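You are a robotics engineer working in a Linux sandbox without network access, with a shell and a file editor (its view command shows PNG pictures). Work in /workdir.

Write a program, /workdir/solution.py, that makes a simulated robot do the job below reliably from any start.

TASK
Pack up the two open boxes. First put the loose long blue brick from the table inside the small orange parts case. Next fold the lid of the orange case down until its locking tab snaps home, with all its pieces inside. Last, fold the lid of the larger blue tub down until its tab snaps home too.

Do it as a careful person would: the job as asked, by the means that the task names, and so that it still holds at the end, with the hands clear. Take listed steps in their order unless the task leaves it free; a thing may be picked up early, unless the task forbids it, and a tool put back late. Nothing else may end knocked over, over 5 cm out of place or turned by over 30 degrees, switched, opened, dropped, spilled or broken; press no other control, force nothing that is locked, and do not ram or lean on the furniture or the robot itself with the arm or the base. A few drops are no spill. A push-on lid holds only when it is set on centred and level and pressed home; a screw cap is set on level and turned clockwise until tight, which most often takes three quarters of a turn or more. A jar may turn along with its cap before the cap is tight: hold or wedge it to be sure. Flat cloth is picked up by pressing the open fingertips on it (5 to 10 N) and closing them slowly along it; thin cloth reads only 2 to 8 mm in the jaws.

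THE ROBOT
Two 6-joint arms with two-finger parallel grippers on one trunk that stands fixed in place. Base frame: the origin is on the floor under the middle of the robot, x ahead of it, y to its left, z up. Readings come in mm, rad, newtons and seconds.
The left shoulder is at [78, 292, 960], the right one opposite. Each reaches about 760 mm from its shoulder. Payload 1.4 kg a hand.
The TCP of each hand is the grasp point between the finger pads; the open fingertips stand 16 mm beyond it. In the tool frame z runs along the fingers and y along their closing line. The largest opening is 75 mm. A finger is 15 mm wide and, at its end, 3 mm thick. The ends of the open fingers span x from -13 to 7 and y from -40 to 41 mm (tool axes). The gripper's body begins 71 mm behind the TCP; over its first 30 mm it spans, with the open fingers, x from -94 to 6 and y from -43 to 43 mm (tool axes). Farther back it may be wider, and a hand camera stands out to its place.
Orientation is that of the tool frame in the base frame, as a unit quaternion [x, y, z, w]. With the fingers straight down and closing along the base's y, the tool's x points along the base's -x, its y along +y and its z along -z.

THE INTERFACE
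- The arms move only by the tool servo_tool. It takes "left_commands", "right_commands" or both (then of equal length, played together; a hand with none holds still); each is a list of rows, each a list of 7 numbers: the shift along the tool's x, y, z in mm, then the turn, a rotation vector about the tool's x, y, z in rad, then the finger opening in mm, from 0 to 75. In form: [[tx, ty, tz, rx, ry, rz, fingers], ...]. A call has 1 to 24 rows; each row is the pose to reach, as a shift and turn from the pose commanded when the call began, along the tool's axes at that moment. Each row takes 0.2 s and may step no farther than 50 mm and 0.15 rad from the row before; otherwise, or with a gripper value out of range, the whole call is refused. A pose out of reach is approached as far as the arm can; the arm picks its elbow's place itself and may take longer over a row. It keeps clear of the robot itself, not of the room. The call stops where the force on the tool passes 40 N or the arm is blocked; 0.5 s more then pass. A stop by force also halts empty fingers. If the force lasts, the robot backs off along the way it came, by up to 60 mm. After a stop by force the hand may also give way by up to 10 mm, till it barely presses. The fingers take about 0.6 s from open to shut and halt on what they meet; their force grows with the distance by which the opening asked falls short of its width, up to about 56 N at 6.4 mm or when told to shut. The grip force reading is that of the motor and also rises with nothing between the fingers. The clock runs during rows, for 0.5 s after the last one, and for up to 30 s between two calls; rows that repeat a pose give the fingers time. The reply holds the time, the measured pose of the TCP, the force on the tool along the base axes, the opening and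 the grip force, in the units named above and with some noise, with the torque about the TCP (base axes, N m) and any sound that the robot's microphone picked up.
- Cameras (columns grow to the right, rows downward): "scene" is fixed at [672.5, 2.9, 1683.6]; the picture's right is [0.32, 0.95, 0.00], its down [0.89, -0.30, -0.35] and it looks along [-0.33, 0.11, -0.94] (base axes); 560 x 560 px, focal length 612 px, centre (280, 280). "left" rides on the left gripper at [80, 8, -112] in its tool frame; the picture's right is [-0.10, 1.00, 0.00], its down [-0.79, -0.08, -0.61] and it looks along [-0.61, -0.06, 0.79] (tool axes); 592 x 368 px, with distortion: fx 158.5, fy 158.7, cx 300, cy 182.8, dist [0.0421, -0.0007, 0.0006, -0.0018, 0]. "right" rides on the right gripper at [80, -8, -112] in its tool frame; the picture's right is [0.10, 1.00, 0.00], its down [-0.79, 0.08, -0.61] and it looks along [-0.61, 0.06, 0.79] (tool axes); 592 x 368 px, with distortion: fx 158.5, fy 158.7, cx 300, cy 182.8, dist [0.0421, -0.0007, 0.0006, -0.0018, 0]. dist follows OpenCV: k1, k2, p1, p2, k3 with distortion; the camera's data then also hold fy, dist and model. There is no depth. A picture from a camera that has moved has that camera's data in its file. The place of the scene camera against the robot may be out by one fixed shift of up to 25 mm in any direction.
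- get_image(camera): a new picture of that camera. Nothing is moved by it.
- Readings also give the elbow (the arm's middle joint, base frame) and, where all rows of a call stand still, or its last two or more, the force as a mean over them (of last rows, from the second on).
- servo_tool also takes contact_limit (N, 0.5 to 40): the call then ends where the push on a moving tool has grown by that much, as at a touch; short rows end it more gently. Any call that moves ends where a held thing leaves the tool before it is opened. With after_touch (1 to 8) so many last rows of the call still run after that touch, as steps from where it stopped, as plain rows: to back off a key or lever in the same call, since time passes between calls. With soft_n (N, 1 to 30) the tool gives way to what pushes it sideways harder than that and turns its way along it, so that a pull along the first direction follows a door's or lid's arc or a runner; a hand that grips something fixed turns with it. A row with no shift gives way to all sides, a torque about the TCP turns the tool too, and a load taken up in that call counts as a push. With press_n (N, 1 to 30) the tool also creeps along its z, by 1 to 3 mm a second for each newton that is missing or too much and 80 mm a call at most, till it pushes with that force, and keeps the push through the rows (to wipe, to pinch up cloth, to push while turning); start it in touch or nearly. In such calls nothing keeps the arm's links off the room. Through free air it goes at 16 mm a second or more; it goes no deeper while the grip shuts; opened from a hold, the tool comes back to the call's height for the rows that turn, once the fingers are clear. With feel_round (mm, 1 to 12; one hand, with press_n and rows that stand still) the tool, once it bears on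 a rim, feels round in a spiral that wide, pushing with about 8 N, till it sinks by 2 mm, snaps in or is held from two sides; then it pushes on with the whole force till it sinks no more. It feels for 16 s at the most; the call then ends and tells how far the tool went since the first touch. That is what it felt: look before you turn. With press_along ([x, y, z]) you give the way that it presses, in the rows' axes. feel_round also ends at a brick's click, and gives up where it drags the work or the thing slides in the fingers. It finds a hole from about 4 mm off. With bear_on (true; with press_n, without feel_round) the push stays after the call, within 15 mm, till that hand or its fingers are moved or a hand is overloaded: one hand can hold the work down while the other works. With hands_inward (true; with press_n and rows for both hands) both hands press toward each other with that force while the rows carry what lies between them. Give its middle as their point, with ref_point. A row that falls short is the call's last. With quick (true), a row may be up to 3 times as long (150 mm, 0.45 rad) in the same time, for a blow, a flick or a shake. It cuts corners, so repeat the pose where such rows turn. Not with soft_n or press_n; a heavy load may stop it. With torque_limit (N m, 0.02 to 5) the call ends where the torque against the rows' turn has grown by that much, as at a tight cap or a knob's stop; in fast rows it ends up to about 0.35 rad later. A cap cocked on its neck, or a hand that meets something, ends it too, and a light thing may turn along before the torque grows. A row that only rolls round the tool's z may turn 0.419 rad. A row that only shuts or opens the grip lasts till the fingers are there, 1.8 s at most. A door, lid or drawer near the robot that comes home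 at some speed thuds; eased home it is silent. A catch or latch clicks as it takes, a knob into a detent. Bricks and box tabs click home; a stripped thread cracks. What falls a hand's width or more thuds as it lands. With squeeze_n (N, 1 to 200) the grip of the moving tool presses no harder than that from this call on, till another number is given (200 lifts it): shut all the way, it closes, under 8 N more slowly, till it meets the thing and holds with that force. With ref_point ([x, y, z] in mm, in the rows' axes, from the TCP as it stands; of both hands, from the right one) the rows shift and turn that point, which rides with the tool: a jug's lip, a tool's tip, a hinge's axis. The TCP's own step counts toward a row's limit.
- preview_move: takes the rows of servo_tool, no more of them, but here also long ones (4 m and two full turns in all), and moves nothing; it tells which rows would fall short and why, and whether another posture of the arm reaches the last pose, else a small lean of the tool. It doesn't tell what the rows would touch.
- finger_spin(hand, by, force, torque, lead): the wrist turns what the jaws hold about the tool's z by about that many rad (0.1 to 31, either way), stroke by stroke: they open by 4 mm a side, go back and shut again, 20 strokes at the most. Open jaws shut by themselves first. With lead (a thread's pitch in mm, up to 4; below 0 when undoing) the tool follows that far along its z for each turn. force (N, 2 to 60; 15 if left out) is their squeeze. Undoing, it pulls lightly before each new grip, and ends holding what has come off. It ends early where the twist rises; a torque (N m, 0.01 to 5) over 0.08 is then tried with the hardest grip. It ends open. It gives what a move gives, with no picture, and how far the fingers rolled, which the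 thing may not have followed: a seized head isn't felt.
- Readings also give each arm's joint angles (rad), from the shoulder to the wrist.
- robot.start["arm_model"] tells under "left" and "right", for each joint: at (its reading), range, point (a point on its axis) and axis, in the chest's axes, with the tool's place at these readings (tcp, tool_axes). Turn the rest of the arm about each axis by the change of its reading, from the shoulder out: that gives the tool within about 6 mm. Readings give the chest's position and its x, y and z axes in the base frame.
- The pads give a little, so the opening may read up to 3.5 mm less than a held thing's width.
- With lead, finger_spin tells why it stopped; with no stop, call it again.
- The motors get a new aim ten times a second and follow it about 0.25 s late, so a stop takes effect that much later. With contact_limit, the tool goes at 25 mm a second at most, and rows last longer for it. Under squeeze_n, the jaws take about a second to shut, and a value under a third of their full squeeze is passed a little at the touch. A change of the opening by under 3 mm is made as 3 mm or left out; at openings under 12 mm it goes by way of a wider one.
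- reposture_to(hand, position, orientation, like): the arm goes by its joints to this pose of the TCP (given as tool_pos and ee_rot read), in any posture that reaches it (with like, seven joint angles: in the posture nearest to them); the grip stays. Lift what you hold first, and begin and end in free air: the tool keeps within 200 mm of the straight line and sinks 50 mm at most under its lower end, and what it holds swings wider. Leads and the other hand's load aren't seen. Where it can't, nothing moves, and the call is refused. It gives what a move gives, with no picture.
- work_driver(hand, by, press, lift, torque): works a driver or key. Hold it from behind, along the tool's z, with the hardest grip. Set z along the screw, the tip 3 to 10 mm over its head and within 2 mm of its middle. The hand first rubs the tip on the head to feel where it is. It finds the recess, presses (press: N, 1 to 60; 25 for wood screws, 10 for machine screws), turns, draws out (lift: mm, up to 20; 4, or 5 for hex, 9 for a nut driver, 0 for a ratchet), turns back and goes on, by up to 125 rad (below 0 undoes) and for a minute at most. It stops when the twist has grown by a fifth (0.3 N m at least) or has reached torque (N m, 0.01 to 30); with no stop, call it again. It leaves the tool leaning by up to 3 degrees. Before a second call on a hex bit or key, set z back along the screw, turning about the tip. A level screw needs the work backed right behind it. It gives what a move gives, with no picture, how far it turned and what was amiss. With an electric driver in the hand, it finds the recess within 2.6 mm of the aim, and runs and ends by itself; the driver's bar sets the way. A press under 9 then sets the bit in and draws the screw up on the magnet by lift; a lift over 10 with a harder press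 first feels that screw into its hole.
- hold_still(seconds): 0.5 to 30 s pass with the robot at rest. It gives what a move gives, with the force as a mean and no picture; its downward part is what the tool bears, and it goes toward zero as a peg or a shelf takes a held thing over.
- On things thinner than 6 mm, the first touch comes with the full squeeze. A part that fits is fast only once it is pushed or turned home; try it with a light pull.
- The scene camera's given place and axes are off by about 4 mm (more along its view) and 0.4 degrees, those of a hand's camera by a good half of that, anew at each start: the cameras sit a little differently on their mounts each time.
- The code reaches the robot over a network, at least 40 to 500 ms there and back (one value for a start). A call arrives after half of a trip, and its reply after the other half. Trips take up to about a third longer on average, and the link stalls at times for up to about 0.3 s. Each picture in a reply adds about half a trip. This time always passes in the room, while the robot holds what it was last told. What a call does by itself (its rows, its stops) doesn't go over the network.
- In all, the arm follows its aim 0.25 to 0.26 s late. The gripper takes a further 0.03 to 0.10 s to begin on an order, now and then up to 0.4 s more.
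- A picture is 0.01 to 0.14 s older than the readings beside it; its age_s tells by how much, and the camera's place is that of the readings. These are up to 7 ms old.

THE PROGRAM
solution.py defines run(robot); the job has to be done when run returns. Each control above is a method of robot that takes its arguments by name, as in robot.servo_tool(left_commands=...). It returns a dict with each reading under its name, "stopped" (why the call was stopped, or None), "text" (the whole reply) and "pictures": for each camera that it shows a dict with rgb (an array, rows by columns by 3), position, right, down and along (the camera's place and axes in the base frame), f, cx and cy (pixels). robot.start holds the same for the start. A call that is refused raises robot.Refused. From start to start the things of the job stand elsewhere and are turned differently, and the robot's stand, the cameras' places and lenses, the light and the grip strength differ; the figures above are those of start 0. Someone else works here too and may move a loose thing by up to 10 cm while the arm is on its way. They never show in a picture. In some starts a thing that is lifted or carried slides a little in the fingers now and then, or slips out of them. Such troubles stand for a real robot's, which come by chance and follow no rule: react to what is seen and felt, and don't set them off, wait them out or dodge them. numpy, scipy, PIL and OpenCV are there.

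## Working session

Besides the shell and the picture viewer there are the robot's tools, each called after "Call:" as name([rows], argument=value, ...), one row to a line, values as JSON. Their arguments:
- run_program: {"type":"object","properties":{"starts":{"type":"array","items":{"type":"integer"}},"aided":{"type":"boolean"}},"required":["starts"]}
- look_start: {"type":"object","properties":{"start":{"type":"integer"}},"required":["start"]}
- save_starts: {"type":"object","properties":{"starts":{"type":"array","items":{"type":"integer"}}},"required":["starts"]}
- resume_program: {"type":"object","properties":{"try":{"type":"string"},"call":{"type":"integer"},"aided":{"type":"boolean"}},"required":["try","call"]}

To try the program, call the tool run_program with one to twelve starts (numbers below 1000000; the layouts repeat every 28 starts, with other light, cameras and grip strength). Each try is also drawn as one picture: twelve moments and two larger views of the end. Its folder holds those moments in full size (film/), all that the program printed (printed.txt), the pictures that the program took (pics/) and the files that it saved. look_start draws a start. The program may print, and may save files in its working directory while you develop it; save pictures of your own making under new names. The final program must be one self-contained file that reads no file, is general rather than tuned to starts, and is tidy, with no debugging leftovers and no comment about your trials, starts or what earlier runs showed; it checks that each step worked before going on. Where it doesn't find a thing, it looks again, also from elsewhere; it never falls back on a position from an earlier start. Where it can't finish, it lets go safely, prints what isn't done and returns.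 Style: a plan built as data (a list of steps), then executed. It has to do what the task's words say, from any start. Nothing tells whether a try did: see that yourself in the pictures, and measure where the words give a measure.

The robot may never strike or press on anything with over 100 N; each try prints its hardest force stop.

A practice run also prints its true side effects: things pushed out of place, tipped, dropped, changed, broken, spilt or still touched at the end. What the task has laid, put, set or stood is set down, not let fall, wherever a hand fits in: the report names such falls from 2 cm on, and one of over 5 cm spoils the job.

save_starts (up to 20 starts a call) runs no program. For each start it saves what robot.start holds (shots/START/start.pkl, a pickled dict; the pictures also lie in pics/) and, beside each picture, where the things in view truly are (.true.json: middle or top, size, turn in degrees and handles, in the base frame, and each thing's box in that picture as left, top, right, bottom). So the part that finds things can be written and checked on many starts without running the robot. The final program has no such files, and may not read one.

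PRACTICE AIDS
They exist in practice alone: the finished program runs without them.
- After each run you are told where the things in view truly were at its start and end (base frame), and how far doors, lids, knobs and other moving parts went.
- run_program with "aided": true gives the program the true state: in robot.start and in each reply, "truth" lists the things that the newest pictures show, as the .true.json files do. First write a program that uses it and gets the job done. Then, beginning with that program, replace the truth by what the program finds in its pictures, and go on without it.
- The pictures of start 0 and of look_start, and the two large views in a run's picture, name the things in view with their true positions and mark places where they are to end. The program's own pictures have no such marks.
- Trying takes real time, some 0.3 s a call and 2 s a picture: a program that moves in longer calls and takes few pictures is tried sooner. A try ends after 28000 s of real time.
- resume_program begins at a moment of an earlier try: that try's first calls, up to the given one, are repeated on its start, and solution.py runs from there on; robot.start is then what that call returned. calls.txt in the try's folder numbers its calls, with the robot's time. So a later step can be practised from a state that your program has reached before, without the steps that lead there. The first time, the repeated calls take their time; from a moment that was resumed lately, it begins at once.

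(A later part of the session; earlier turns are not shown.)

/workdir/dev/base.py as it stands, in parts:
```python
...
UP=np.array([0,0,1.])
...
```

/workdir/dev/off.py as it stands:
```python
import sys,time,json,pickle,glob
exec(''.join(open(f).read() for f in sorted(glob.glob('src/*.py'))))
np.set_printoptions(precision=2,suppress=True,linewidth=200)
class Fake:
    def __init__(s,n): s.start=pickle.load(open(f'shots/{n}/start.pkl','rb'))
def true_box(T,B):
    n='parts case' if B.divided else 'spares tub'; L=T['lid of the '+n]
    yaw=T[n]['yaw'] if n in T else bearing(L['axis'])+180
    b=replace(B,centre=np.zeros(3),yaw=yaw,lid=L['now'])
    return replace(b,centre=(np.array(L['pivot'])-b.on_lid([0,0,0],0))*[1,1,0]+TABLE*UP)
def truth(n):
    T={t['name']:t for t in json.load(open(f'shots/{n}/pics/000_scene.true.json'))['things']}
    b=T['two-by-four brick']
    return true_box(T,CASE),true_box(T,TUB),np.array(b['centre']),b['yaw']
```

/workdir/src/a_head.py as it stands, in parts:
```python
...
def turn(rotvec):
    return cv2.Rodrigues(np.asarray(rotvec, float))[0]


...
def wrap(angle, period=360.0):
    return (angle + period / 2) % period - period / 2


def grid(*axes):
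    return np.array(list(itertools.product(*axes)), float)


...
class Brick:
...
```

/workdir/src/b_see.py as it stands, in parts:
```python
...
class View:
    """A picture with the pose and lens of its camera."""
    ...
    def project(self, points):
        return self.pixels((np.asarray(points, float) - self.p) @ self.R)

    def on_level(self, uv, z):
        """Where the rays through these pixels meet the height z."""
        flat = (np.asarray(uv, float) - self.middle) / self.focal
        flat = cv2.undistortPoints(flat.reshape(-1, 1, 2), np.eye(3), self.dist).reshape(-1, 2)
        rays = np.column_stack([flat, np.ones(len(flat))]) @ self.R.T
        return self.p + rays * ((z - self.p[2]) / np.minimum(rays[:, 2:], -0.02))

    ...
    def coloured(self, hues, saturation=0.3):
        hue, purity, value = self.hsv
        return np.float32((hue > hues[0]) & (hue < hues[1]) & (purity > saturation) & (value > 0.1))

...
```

```bash
cd /workdir; cat >> src/b_see.py <<'E'

def find_tray(view):
    """The sorting tray as a block to keep clear of, if it is in view."""
    count, labels, stats, _ = cv2.connectedComponentsWithStats(np.uint8(view.coloured((140, 190), 0.2)))
    if count < 2 or stats[1:, cv2.CC_STAT_AREA].max() < 2000:
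        return []
    uv = np.argwhere(labels == 1 + np.argmax(stats[1:, cv2.CC_STAT_AREA]))[:, ::-1]
    (x, y), (length, width), yaw = cv2.minAreaRect(np.float32(view.on_level(uv, TABLE + 26)[:, :2]))
    return [((x, y, TABLE + 13), turn(UP * np.radians(yaw)), (length / 2, width / 2, 13))]


def fit_brick(view, uv, blue, guess):
    """The brick whose outline best matches how blue these pixels are, and the misfit."""
    def misfit(x, size):
        corners = grid([-0.5, 0.5], [-0.5, 0.5], [-0.5, 0.5]) * size * x[3]
        corners = corners @ turn(UP * np.radians(x[2])).T + [x[0], x[1], guess[2]]
        hull = cv2.convexHull(np.float32(view.project(corners)))[:, 0].astype(float)
        normals = (np.roll(hull, -1, axis=0) - hull)[:, ::-1] * [1, -1]
        normals /= np.linalg.norm(normals, axis=1, keepdims=True) + 1e-9
        outside = np.max(uv @ normals.T - np.sum(hull * normals, axis=1), axis=1)
        return np.r_[0.5 - 0.5 * np.tanh(outside / 1.2) - blue, 8 * (x[3] - 1)]

    fits = []
    for size, handicap in ((BRICK, 1.0), (BRICK[[0, 2, 1]], 1.5)):
        for yaw in (0, 45, 90, 135):
            fit = least_squares(misfit, [guess[0], guess[1], yaw + 360, 1.0], args=(size,), diff_step=1e-4,
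                                x_scale=[1, 1, 4, 0.05], bounds=([-np.inf] * 3 + [0.8], [np.inf] * 3 + [1.25]), max_nfev=25)
            fits.append((handicap * 2 * fit.cost / blue.sum(), Brick(np.r_[fit.x[:2], guess[2]], fit.x[2] % 180, size)))
    return min(fits, key=lambda fit: fit[0])


def find_brick(view, plausible, ignore=None):
    """The long blue brick, at a place for which plausible(place) holds, or None."""
    red, green, blue = cv2.split(cv2.GaussianBlur(view.rgb, (0, 0), 0.6))
    blueness = (blue - red) / (blue + red + 30)
    mask = (blueness > 0.13) & (blue > 1.1 * green) & (blue > 35)
    free = np.ones_like(mask) if ignore is None else ~ignore
    count, labels, stats, middles = cv2.connectedComponentsWithStats(np.uint8(mask & free))
    fits = []
    for label in np.flatnonzero(stats[1:, cv2.CC_STAT_AREA] > 25) + 1:
        guess = view.on_level(middles[label], TABLE + BRICK[2] / 2)[0]
        if not plausible(guess):
            continue
        blob = labels == label
        spots = view.on_level(np.argwhere(blob)[:, ::-1], guess[2])
        extent = max(cv2.minAreaRect(np.float32(spots[:, :2]))[1])
        if not 22 < extent < 70:
            continue
        near = (cv2.dilate(np.uint8(blob), np.ones((9, 9))) > 0) & free & (blob | ~mask)
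        if not np.any(near & ~blob):
            continue
        full, ground = np.percentile(blueness[blob], 50), np.median(blueness[near & ~blob])
        share = np.clip((blueness[near] - ground) / max(full - ground, 0.01), 0, 1)
        if full - ground > 0.2:
            fits.append(fit_brick(view, np.argwhere(near)[:, ::-1].astype(float), share, guess))
    misfit, brick = min(fits, key=lambda fit: fit[0], default=(1.0, None))
    return brick if misfit < 0.15 else None

E
cat > t_brick.py <<'E'
exec(open('dev/off.py').read())
_f=fit_brick; seen=[]
def fit_brick(*a):
    r=_f(*a); seen.append(round(r[0],3)); return r
for n in sorted(int(f.split('/')[1]) for f in glob.glob('shots/*')):
    if len(sys.argv)>1 and n<int(sys.argv[1]): continue
    case,tub,c,yaw=truth(n); st=Fake(n).start; o=f'{n:3d}'
    for cam in('scene','left','right'):
        v=View(st['pictures'][cam]); seen.clear(); t=time.time()
        b=find_brick(v,lambda p:200<p[0]<760 and abs(p[1])<450)
        o+=' | '+(f'{np.round(b.centre-c)[:2]!s:12} {wrap(b.yaw-yaw,180):5.0f} {b.size[1]:.0f}' if b else 'none'.ljust(21))+f' {[float(x) for x in seen]!s:16} {time.time()-t:.1f}'
    print(o,np.round(find_tray(View(st['pictures']['scene']))[0][2]))
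E
python3 t_brick.py
```

```text
  0 | [-5. -1.]       -0 16 [0.005]          0.2 | [ 9. -7.]       -1 16 [0.015]          0.1 | [ 4. 53.]        7 16 [0.023]          0.1 [121.  76.  13.]
  1 | [-3.  4.]        0 16 [0.007]          0.2 | none                  []               0.0 | [ 7. 12.]        3 16 [0.01]           0.1 [122.  76.  13.]
  2 | [ 4. -9.]       -1 16 [0.006]          0.2 | [-38.  26.]      0 16 [0.015]          0.1 | none                  []               0.0 [121.  75.  13.]
  3 | [10. 11.]       -1 16 [0.004]          0.2 | [ 7. -3.]       -3 16 [0.007]          0.2 | [16. 31.]       -6 16 [0.028]          0.1 [121.  76.  13.]
  4 | [-1. -5.]       -1 16 [0.005]          0.2 | none                  [0.155]          0.2 | none                  []               0.0 [121.  77.  13.]
  5 | [-4.  3.]        0 16 [0.004]          0.2 | [ -3. -17.]     -0 16 [0.009]          0.1 | [-13. -10.]      7 16 [0.013]          0.1 [121.  77.  13.]
  6 | [-2. -6.]        1 16 [0.003]          0.2 | [ 18. -11.]      2 16 [0.007]          0.2 | none                  []               0.0 [121.  77.  13.]
  7 | [8. 7.]          1 16 [0.014]          0.2 | [ 5. -9.]        1 16 [0.009]          0.1 | [22. 34.]       -2 16 [0.016]          0.2 [121.  75.  13.]
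  8 | [2. 1.]         -1 16 [0.006]          0.2 | [-19.   8.]     -4 16 [0.024]          0.1 | [-33. -23.]      4 16 [0.027]          0.1 [123.  77.  13.]
  9 | [-6. -5.]       -1 16 [0.011]          0.2 | [1. 4.]         -2 16 [0.02]           0.1 | [20. 38.]       -0 16 [0.008]          0.1 [121.  75.  13.]
 10 | [ 2. 10.]        0 16 [0.005]          0.1 | [-5.  2.]       -3 16 [0.012]          0.1 | none                  []               0.0 [123.  76.  13.]
 11 | [-9. -1.]        0 16 [0.007]          0.1 | [ 12. -13.]      0 16 [0.016]          0.2 | [ -5. -21.]     -3 16 [0.021]          0.2 [121.  76.  13.]
 12 | [-1. -2.]        0 16 [0.01]           0.2 | [  6. -19.]     -6 16 [0.058]          0.2 | [11. 15.]        0 16 [0.019]          0.1 [121.  75.  13.]
 13 | [-6. -3.]        1 16 [0.003]          0.2 | [-6. 10.]       -2 16 [0.012, 0.179]   0.3 | [43. 46.]       -7 16 [0.006]          0.2 [122.  77.  13.]
 14 | [-13.   6.]      0 16 [0.005]          0.2 | [8. 7.]         -5 16 [0.084]          0.2 | [-20.   3.]      5 16 [0.03]           0.2 [121.  76.  13.]
 15 | [-2. -9.]        1 16 [0.005]          0.2 | [15. -2.]       -2 16 [0.008]          0.1 | [-2. -8.]        3 16 [0.021]          0.1 [121.  76.  13.]
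 16 | [5. 2.]         -0 16 [0.006]          0.2 | [-7.  2.]       -1 16 [0.016]          0.2 | [16. 12.]       -3 16 [0.009]          0.1 [122.  78.  13.]
 17 | [-2.  3.]        1 16 [0.01]           0.1 | [-8. -3.]        1 16 [0.037]          0.1 | [-9.  2.]        3 16 [0.036]          0.1 [121.  75.  13.]
 18 | [ 2. -7.]       -0 16 [0.004]          0.2 | [ 15. -28.]      3 16 [0.01]           0.2 | [17. 18.]       -0 10 [0.029]          0.1 [122.  76.  13.]
 19 | [7. 5.]         -0 16 [0.009]          0.2 | [22.  5.]        4 16 [0.012]          0.2 | none                  []               0.0 [123.  76.  13.]
 20 | [-10.   4.]      1 16 [0.013]          0.2 | [-13.  10.]     -2 16 [0.007]          0.2 | [ 6. 24.]       -0 16 [0.012]          0.2 [122.  76.  13.]
 21 | [-13.   4.]      1 16 [0.009]          0.3 | [-5.  1.]       -0 16 [0.012]          0.2 | [10. 18.]        2 16 [0.015]          0.2 [122.  77.  13.]
 22 | [-2. -1.]        0 16 [0.007]          0.3 | [  6. -13.]      2 16 [0.009]          0.2 | [8. 2.]         -0 16 [0.021]          0.2 [121.  76.  13.]
 23 | [ 4. -1.]        1 16 [0.02]           0.2 | [-7. 17.]        0 16 [0.014]          0.2 | [-2. 12.]       -1 16 [0.013]          0.2 [121.  76.  13.]
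 24 | [-1. -2.]       -0 16 [0.006]          0.2 | [-13.  16.]     -1 16 [0.021]          0.2 | none                  []               0.0 [121.  75.  13.]
 25 | [-4. -2.]       -0 16 [0.01]           0.2 | [  4. -14.]      2 16 [0.011]          0.2 | [-5. 11.]       -5 16 [0.047]          0.1 [122.  76.  13.]
 26 | none                  []               0.0 | [-16.  23.]     -3 16 [0.015]          0.2 | [ 21. -31.]     -4 16 [0.027]          0.2 [121.  77.  13.]
 27 | [2. 5.]          0 16 [0.005]          0.2 | [-2. 15.]        4 16 [0.01, 0.14]     0.4 | [-2.  6.]        2 16 [0.01]           0.2 [122.  76.  13.]
```

```bash
cd /workdir; ls -la . src dev runs; cat src/a_head.py; cat src/b_see.py
```

```text
.:
total 60
drwxr-xr-x  9 agent agent 4096 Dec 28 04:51 .
drwxr-xr-x 22 root  root  4096 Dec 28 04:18 ..
-rw-r--r--  1 agent agent  857 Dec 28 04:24 chk.py
drwxr-xr-x  2 agent agent 4096 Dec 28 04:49 dev
drwxr-xr-x  2 agent agent 4096 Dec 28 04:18 pics
drwxr-xr-x  4 agent agent 4096 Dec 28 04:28 runs
drwxr-xr-x 30 agent agent 4096 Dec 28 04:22 shots
-rw-r--r--  1 agent agent 5455 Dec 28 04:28 solution.py
drwxr-xr-x  2 agent agent 4096 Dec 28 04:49 src
drwxr-xr-x  3 agent agent 4096 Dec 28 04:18 start0
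-rw-r--r--  1 agent agent 1333 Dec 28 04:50 t.py
-rw-r--r--  1 agent agent  727 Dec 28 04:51 t_brick.py
-rw-r--r--  1 agent agent  941 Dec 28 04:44 t_scene.py
drwxr-xr-x  2 agent agent 4096 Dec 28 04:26 v

dev:
total 32
drwxr-xr-x 2 agent agent 4096 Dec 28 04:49 .
drwxr-xr-x 9 agent agent 4096 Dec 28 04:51 ..
-rw-r--r-- 1 agent agent 3570 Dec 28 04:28 base.py
-rw-r--r-- 1 agent agent 1733 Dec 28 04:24 e1.py
-rw-r--r-- 1 agent agent 1885 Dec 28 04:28 e2.py
-rw-r--r-- 1 agent agent 1706 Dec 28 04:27 geo.py
-rw-r--r-- 1 agent agent  577 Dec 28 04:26 mont.py
-rw-r--r-- 1 agent agent  760 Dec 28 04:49 off.py

runs:
total 16
drwxr-xr-x 4 agent agent 4096 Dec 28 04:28 .
drwxr-xr-x 9 agent agent 4096 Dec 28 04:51 ..
drwxr-xr-x 4 agent agent 4096 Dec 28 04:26 003_start4
drwxr-xr-x 4 agent agent 4096 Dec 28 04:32 004_start4

src:
total 44
drwxr-xr-x 2 agent agent  4096 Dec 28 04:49 .
drwxr-xr-x 9 agent agent  4096 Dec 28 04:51 ..
-rw-r--r-- 1 agent agent  3156 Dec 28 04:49 a_head.py
-rw-r--r-- 1 agent agent 14643 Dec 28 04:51 b_see.py
-rw-r--r-- 1 agent agent 12926 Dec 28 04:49 c_arm.py
"""Put the loose brick into the orange case, then shut the case and the blue tub.

The scene camera finds the things, the hand cameras tie them to the hands. The
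boxes are light and their hinges stiff, so a lid is pinched by its side edge and
turned about its hinge, then laid down and pressed home at its tab.
Units are mm, N and degrees; poses are (rotation matrix, position) in the base frame.
"""
import itertools
from dataclasses import dataclass, replace

import cv2
import numpy as np
from scipy.optimize import least_squares
from scipy.sparse.csgraph import dijkstra
from scipy.spatial.transform import Rotation

UP = np.array([0.0, 0.0, 1.0])
TABLE = 760.0
BRICK = np.array([32.0, 16.0, 10.0])
LID_OPEN = 115.0


class Failed(Exception):
    """A step did not work."""


# ---------------------------------------------------------------- geometry

def unit(v):
    return np.asarray(v, float) / np.linalg.norm(v)


def turn(rotvec):
    return cv2.Rodrigues(np.asarray(rotvec, float))[0]


def rotvec(R):
    return Rotation.from_matrix(R).as_rotvec()


def heading(angle):
    return np.array([np.cos(np.radians(angle)), np.sin(np.radians(angle)), 0.0])


def bearing(v):
    return float(np.degrees(np.arctan2(v[1], v[0])))


def wrap(angle, period=360.0):
    return (angle + period / 2) % period - period / 2


def grid(*axes):
    return np.array(list(itertools.product(*axes)), float)


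@dataclass(frozen=True)
class Box:
    """A hinged box. Its own x runs along the hinge, its y toward the hinge."""
    name: str
    half: tuple
    height: float
    hues: tuple
    divided: bool
    centre: np.ndarray = None
    yaw: float = 0.0
    lid: float = LID_OPEN

    @property
    def axes(self):
        return turn(UP * np.radians(self.yaw))

    @property
    def lid_length(self):
        return 2 * self.half[1] + 3

    def world(self, points):
        return np.asarray(points, float) @ self.axes.T + self.centre

    def lid_axes(self, angle):
        """Columns: along the hinge, from the free edge to the hinge, out of the lid's top."""
        return self.axes @ turn([-np.radians(angle), 0, 0])

    def on_lid(self, points, angle):
        """Points given as (along the hinge, out from the hinge, above the lid)."""
        hinge = self.world([0, self.half[1] + 3, self.height + 2])
        return (np.asarray(points, float) * [1, -1, 1]) @ self.lid_axes(angle).T + hinge

    def rim(self, spacing=5.0):
        """Points along the middle of the rim, and its direction at each."""
        a, b, z = self.half[0] - 1, self.half[1] - 1, self.height
        along, across = (np.linspace(9 - h, h - 9, int(2 * h / spacing)) for h in (a, b))
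        first = grid(along, [-b, b], [z])
        second = grid([-a, 0, a] if self.divided else [-a, a], across, [z])
        ways = np.repeat(np.eye(3)[:2], [len(first), len(second)], axis=0)
        return self.world(np.vstack([first, second])), ways @ self.axes.T


CASE = Box("orange case", (75.0, 55.0), 40.0, (5, 42), True)
TUB = Box("blue tub", (105.0, 75.0), 72.0, (195, 255), False)


@dataclass(frozen=True)
class Brick:
    centre: np.ndarray
    yaw: float
    size: np.ndarray


# ---------------------------------------------------------------- seeing

class View:
    """A picture with the pose and lens of its camera."""

    def __init__(self, picture):
        self.rgb = np.asarray(picture["rgb"], np.float32)
        self.hsv = cv2.split(cv2.cvtColor(cv2.GaussianBlur(self.rgb, (0, 0), 0.7) / 255, cv2.COLOR_RGB2HSV))
        axes = np.column_stack([picture["right"], picture["down"], picture["along"]])
        self.R = Rotation.from_matrix(axes).as_matrix()
        self.p = np.array(picture["position"], float)
        self.focal = np.array([picture["f"], picture.get("fy", picture["f"])], float)
        self.middle = np.array([picture["cx"], picture["cy"]], float) - 0.5
        self.dist = np.array(picture.get("dist", np.zeros(5)), float)

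    def pixels(self, local):
        """Pixels of points that are given in the camera's axes."""
        xy = local[..., :2] / np.maximum(local[..., 2:], 1.0)
        x, y = xy[..., 0], xy[..., 1]
        k1, k2, p1, p2, k3 = self.dist
        r = np.minimum(x * x + y * y, 9.0)
        gain = 1 + r * (k1 + r * (k2 + r * k3))
        bent = [x * gain + 2 * p1 * x * y + p2 * (r + 2 * x * x),
                y * gain + 2 * p2 * x * y + p1 * (r + 2 * y * y)]
        return np.stack(bent, -1) * self.focal + self.middle

    def project(self, points):
        return self.pixels((np.asarray(points, float) - self.p) @ self.R)

    def on_level(self, uv, z):
        """Where the rays through these pixels meet the height z."""
        flat = (np.asarray(uv, float) - self.middle) / self.focal
        flat = cv2.undistortPoints(flat.reshape(-1, 1, 2), np.eye(3), self.dist).reshape(-1, 2)
        rays = np.column_stack([flat, np.ones(len(flat))]) @ self.R.T
        return self.p + rays * ((z - self.p[2]) / np.minimum(rays[:, 2:], -0.02))

    def inside(self, uv, margin=2):
        return np.all((uv > margin) & (uv < np.array(self.rgb.shape[1::-1]) - 1 - margin), axis=-1)

    def coloured(self, hues, saturation=0.3):
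        hue, purity, value = self.hsv
        return np.float32((hue > hues[0]) & (hue < hues[1]) & (purity > saturation) & (value > 0.1))

    def brightness(self):
        return np.log(self.rgb.mean(axis=2) + 15)


def sample(image, uv, outside=0.0):
    """The image's values at an array of pixels."""
    where = np.clip(uv, -9, 9999).astype(np.float32)
    where = where.reshape(len(where), -1, 2)
    values = cv2.remap(image, where, None, cv2.INTER_LINEAR, borderValue=(outside,) * 3)
    return values.reshape(uv.shape[:-1] + image.shape[2:])


def ridges(brightness, sigma=1.0):
    """Second derivatives (xx, xy, yy), positive on thin bright lines."""
    smooth = cv2.GaussianBlur(brightness, (0, 0), sigma)
    return np.dstack([cv2.Sobel(smooth, cv2.CV_32F, 2 - k, k) / -4 for k in range(3)])


def saturate(ridge):
    return np.maximum(ridge, 0) / (np.abs(ridge) + 0.03)


def search_rim(view, box):
    """The few best places and yaws (up to half a turn) for the box's rim, with their scores."""
    step, n = 1.6, 640
    middle = np.array([520.0, 0.0, TABLE + box.height])
    offsets = (np.dstack([*np.meshgrid(np.arange(n), np.arange(n)), np.full((n, n), n // 2)]) - n // 2) * step
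    uv = view.project(middle + offsets)
    top = np.dstack([sample(view.brightness(), uv), sample(view.coloured(box.hues), uv), view.inside(uv, 4)])
    a, b = (int(round((h - 1) / step)) for h in box.half)
    found = []
    for yaw in np.arange(0, 180, 3.0):
        spin = cv2.getRotationMatrix2D((n // 2, n // 2), yaw, 1)
        light, colour, seen = cv2.split(cv2.warpAffine(top.astype(np.float32), spin, (n, n)))
        lines = saturate(ridges(light)[..., ::2]) * colour[..., None]
        lines = np.where(seen[..., None] > 0.99, lines, 0.25).astype(np.float32)
        across = cv2.blur(cv2.dilate(lines[..., 0], np.ones((1, 3))), (1, 2 * b - 10))
        along = cv2.blur(cv2.dilate(lines[..., 1], np.ones((3, 1))), (2 * a - 10, 1))
        across, along = cv2.dilate(across, np.ones((1, 3))), cv2.dilate(along, np.ones((3, 1)))
        sides = [np.roll(along, s, 0) for s in (-b, b)]
        sides += [np.roll(across, s, 1) for s in ((-a, 0, a) if box.divided else (-a, a))]
        filled = cv2.blur(colour + 0.7 * (1 - seen), (2 * a, 2 * b))
        score = np.float32(sum(sides) / len(sides) * np.minimum(filled / 0.8, 1) ** 2)
        for _ in range(3):
            row, col = np.unravel_index(np.argmax(score), score.shape)
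            spot = middle + turn(UP * np.radians(yaw)) @ offsets[row, col]
            found.append((score[row, col], replace(box, centre=spot - UP * box.height, yaw=yaw)))
            cv2.circle(score, (int(col), int(row)), 6, 0.0, -1)
    return sorted(found, key=lambda pair: -pair[0])[:12]


def rim_match(view, box, to_camera, spread, hidden=None):
    """Fit the box's rim to the thin bright lines of a picture.

    to_camera(x, points) puts points in the camera's axes for each row x of unknowns,
    which are expected within spread. Gives the best x and the share of the rim found.
    """
    points, ways = box.rim()
    curve = ridges(view.brightness())
    colour = cv2.dilate(view.coloured(box.hues, 0.2), np.ones((3, 3)))
    blind = np.zeros_like(colour) if hidden is None else hidden.astype(np.float32)

    def outline(x, every=1):
        uv = view.pixels(to_camera(x, points[::every]))
        way = view.pixels(to_camera(x, (points + ways)[::every])) - uv
        return uv, way[..., ::-1] * [1, -1] / (np.linalg.norm(way, axis=-1, keepdims=True) + 1e-9)

    def strength(h, nx, ny):
        return saturate(h[..., 0] * nx * nx + 2 * h[..., 1] * nx * ny + h[..., 2] * ny * ny)

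    def settle(x):
        for reach in (3.0, 2.0, 1.5):
            uv, normal = (a[0] for a in outline(x[None]))
            steps = np.linspace(-reach, reach, 25)
            probes = uv[:, None] + normal[:, None] * steps[:, None]
            found = strength(sample(curve, probes), normal[:, :1], normal[:, 1:]) * sample(colour * (1 - blind), probes)
            peak = np.argmax(found * np.exp(-0.3 * (steps / reach) ** 2), axis=1)
            weight = found[np.arange(len(uv)), peak] * (peak % 24 > 0)
            aims = uv + normal * steps[peak, None]
            x = least_squares(
                lambda x: np.r_[weight * np.sum((view.pixels(to_camera(x[None], points))[0] - aims) * normal, 1),
                                0.5 * x / spread], x, x_scale=spread, loss="soft_l1", f_scale=0.5).x
        uv, normal = (a[0] for a in outline(x[None]))
        seen = view.inside(uv) & (sample(blind, uv) < 0.5)
        found = strength(sample(curve, uv), *normal.T) * sample(colour, uv)
        return np.where(seen, found, 0.25).mean(), np.sum(seen & (found > 0.25)) / max(seen.sum(), len(uv) / 2), x

    angles = np.arange(12) * np.pi / 12
    lines = [np.where(blind > 0, 0.2, strength(curve, np.cos(t), np.sin(t)) * colour).astype(np.float32) for t in angles]
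    rng = np.random.default_rng(0)
    tries = rng.normal(size=(12000, len(spread))) * spread
    height, width = colour.shape
    for slack in (5, 4, 3, 2, 2, 1, 1, 1):
        disc = cv2.getStructuringElement(cv2.MORPH_ELLIPSE, (2 * slack - 1,) * 2)
        wide = np.stack([cv2.GaussianBlur(cv2.dilate(m, disc), (0, 0), 0.5 * slack) for m in lines])
        uv, normal = outline(tries, 2)
        kind = np.round(np.arctan2(normal[..., 1], normal[..., 0]) * 12 / np.pi).astype(int) % 12
        col, row = np.moveaxis(np.clip(np.round(uv), 0, [width - 1, height - 1]).astype(int), -1, 0)
        score = np.where(view.inside(uv), wide[kind, row, col], 0.2).mean(axis=1)
        best = tries[np.argsort(0.002 * np.sum((tries / spread) ** 2, axis=1) - score)[:120]]
        jitter = rng.multivariate_normal(np.zeros(len(spread)), np.cov(best.T), 4000) * 0.5
        tries = np.vstack([best, best[rng.integers(len(best), size=len(jitter))] + jitter])
    _, share, x = max((settle(x) for x in best[:3]), key=lambda fit: fit[0])
    return x, share


def track_box(view, box, shift=8.0, twist=4.0):
    """The box as the scene camera shows it near the given place, and the share of its rim found.

    Its height is fitted too, as the camera's own height is not known exactly.
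    """
    sight = (box.centre - view.p) / (box.centre - view.p)[2]
    moves = np.array([[1, 0, 0], [0, 1, 0], sight])

    def to_camera(x, points):
        spins = Rotation.from_rotvec(np.radians(x[:, 3:]) * UP).as_matrix()
        moved = (points - box.centre) @ spins.transpose(0, 2, 1) + box.centre + (x[:, :3] @ moves)[:, None]
        return (moved - view.p) @ view.R

    x, share = rim_match(view, box, to_camera, np.array([shift, shift, 12.0, twist]))
    return replace(box, centre=box.centre + x[:3] @ moves, yaw=box.yaw + x[3]), share


def standing_out(view, box, part, beside):
    """How clearly a part has the box's colour while the places on both sides of it differ."""
    smooth = np.log(view.rgb + 20)
    uv = view.project(part)
    if not view.inside(uv).all():
        return 0.0
    own = sample(smooth, uv).mean(axis=0)
    others = [np.linalg.norm(sample(smooth, view.project(b)).mean(axis=0) - own) for b in beside]
    return min(others) * sample(view.coloured(box.hues), uv).mean()


def tab_sign(view, box, angle):
    """How clearly the picture shows the lid's tab where it is with the lid at this angle."""
    patch = grid([-4, 0, 4], box.lid_length + np.array([4, 7, 10]), [0])
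    return standing_out(view, box, box.on_lid(patch * [3.5, 1, 1], angle),
                        [box.on_lid(patch + [s, 0, 0], angle) for s in (-30, 30)])


def silhouette(view, box):
    """A mask of the box with its lid."""
    a, b = box.half
    mask = np.zeros(view.rgb.shape[:2], np.uint8)
    for part in (box.world(grid([2 - a, a - 2], [2 - b, b - 2], [0, box.height])),
                 box.on_lid(grid([-a, a], [0, box.lid_length], [-1.5, 1.5]), box.lid)):
        hull = cv2.convexHull(np.round(view.project(part) * 8).astype(np.int32))
        cv2.fillConvexPoly(mask, hull, 1, shift=3)
    return mask > 0


def overlap(view, box):
    """How well the box's silhouette agrees with the pixels of its colour, from 0 to 1."""
    model, seen = silhouette(view, box), view.coloured(box.hues) > 0
    return np.sum(model & seen) / max(np.sum(model | seen), 1)


def lid_sign(view, box):
    """How clearly the picture shows the lid at the box's lid angle. The case's lid is clear but for its tab."""
    return tab_sign(view, box, box.lid) if box.divided else overlap(view, box) ** 4


def knuckle_sign(view, box):
    patch = grid([-3, 0, 3], box.half[1] + np.array([3.0, 4.0]), [box.height + 3])
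    return sum(standing_out(view, box, box.world(patch + [s * 45, 0, 0]),
                            [box.world(patch + [s * x, 0, 0]) for x in (25, 65)]) for s in (-1, 1))


def find_box(view, box):
    """The box, searched all over the table, and the share of its rim found."""
    def both_ways(b):
        return [replace(b, yaw=wrap(b.yaw + d)) for d in (0, 180)]

    places = search_rim(view, box)
    if box.divided:
        found, share = track_box(view, places[0][1], 2.5, 1.5)
        return max(both_ways(found), key=lambda b: knuckle_sign(view, b) + lid_sign(view, b)), share
    rated = [(score * lid_sign(view, b), b) for score, place in places for b in both_ways(place)]
    return track_box(view, max(rated, key=lambda pair: pair[0])[1], 2.5, 1.5)


def find_tray(view):
    """The sorting tray as a block to keep clear of, if it is in view."""
    count, labels, stats, _ = cv2.connectedComponentsWithStats(np.uint8(view.coloured((140, 190), 0.2)))
    if count < 2 or stats[1:, cv2.CC_STAT_AREA].max() < 2000:
        return []
    uv = np.argwhere(labels == 1 + np.argmax(stats[1:, cv2.CC_STAT_AREA]))[:, ::-1]
    (x, y), (length, width), yaw = cv2.minAreaRect(np.float32(view.on_level(uv, TABLE + 26)[:, :2]))
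    return [((x, y, TABLE + 13), turn(UP * np.radians(yaw)), (length / 2, width / 2, 13))]


def fit_brick(view, uv, blue, guess):
    """The brick whose outline best matches how blue these pixels are, and the misfit."""
    def misfit(x, size):
        corners = grid([-0.5, 0.5], [-0.5, 0.5], [-0.5, 0.5]) * size * x[3]
        corners = corners @ turn(UP * np.radians(x[2])).T + [x[0], x[1], guess[2]]
        hull = cv2.convexHull(np.float32(view.project(corners)))[:, 0].astype(float)
        normals = (np.roll(hull, -1, axis=0) - hull)[:, ::-1] * [1, -1]
        normals /= np.linalg.norm(normals, axis=1, keepdims=True) + 1e-9
        outside = np.max(uv @ normals.T - np.sum(hull * normals, axis=1), axis=1)
        return np.r_[0.5 - 0.5 * np.tanh(outside / 1.2) - blue, 8 * (x[3] - 1)]

    fits = []
    for size, handicap in ((BRICK, 1.0), (BRICK[[0, 2, 1]], 1.5)):
        for yaw in (0, 45, 90, 135):
            fit = least_squares(misfit, [guess[0], guess[1], yaw + 360, 1.0], args=(size,), diff_step=1e-4,
                                x_scale=[1, 1, 4, 0.05], bounds=([-np.inf] * 3 + [0.8], [np.inf] * 3 + [1.25]), max_nfev=25)
            fits.append((handicap * 2 * fit.cost / blue.sum(), Brick(np.r_[fit.x[:2], guess[2]], fit.x[2] % 180, size)))
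    return min(fits, key=lambda fit: fit[0])


def find_brick(view, plausible, ignore=None):
    """The long blue brick, at a place for which plausible(place) holds, or None."""
    red, green, blue = cv2.split(cv2.GaussianBlur(view.rgb, (0, 0), 0.6))
    blueness = (blue - red) / (blue + red + 30)
    mask = (blueness > 0.13) & (blue > 1.1 * green) & (blue > 35)
    free = np.ones_like(mask) if ignore is None else ~ignore
    count, labels, stats, middles = cv2.connectedComponentsWithStats(np.uint8(mask & free))
    fits = []
    for label in np.flatnonzero(stats[1:, cv2.CC_STAT_AREA] > 25) + 1:
        guess = view.on_level(middles[label], TABLE + BRICK[2] / 2)[0]
        if not plausible(guess):
            continue
        blob = labels == label
        spots = view.on_level(np.argwhere(blob)[:, ::-1], guess[2])
        extent = max(cv2.minAreaRect(np.float32(spots[:, :2]))[1])
        if not 22 < extent < 70:
            continue
        near = (cv2.dilate(np.uint8(blob), np.ones((9, 9))) > 0) & free & (blob | ~mask)
        if not np.any(near & ~blob):
            continue
        full, ground = np.percentile(blueness[blob], 50), np.median(blueness[near & ~blob])
        share = np.clip((blueness[near] - ground) / max(full - ground, 0.01), 0, 1)
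        if full - ground > 0.2:
            fits.append(fit_brick(view, np.argwhere(near)[:, ::-1].astype(float), share, guess))
    misfit, brick = min(fits, key=lambda fit: fit[0], default=(1.0, None))
    return brick if misfit < 0.15 else None
```

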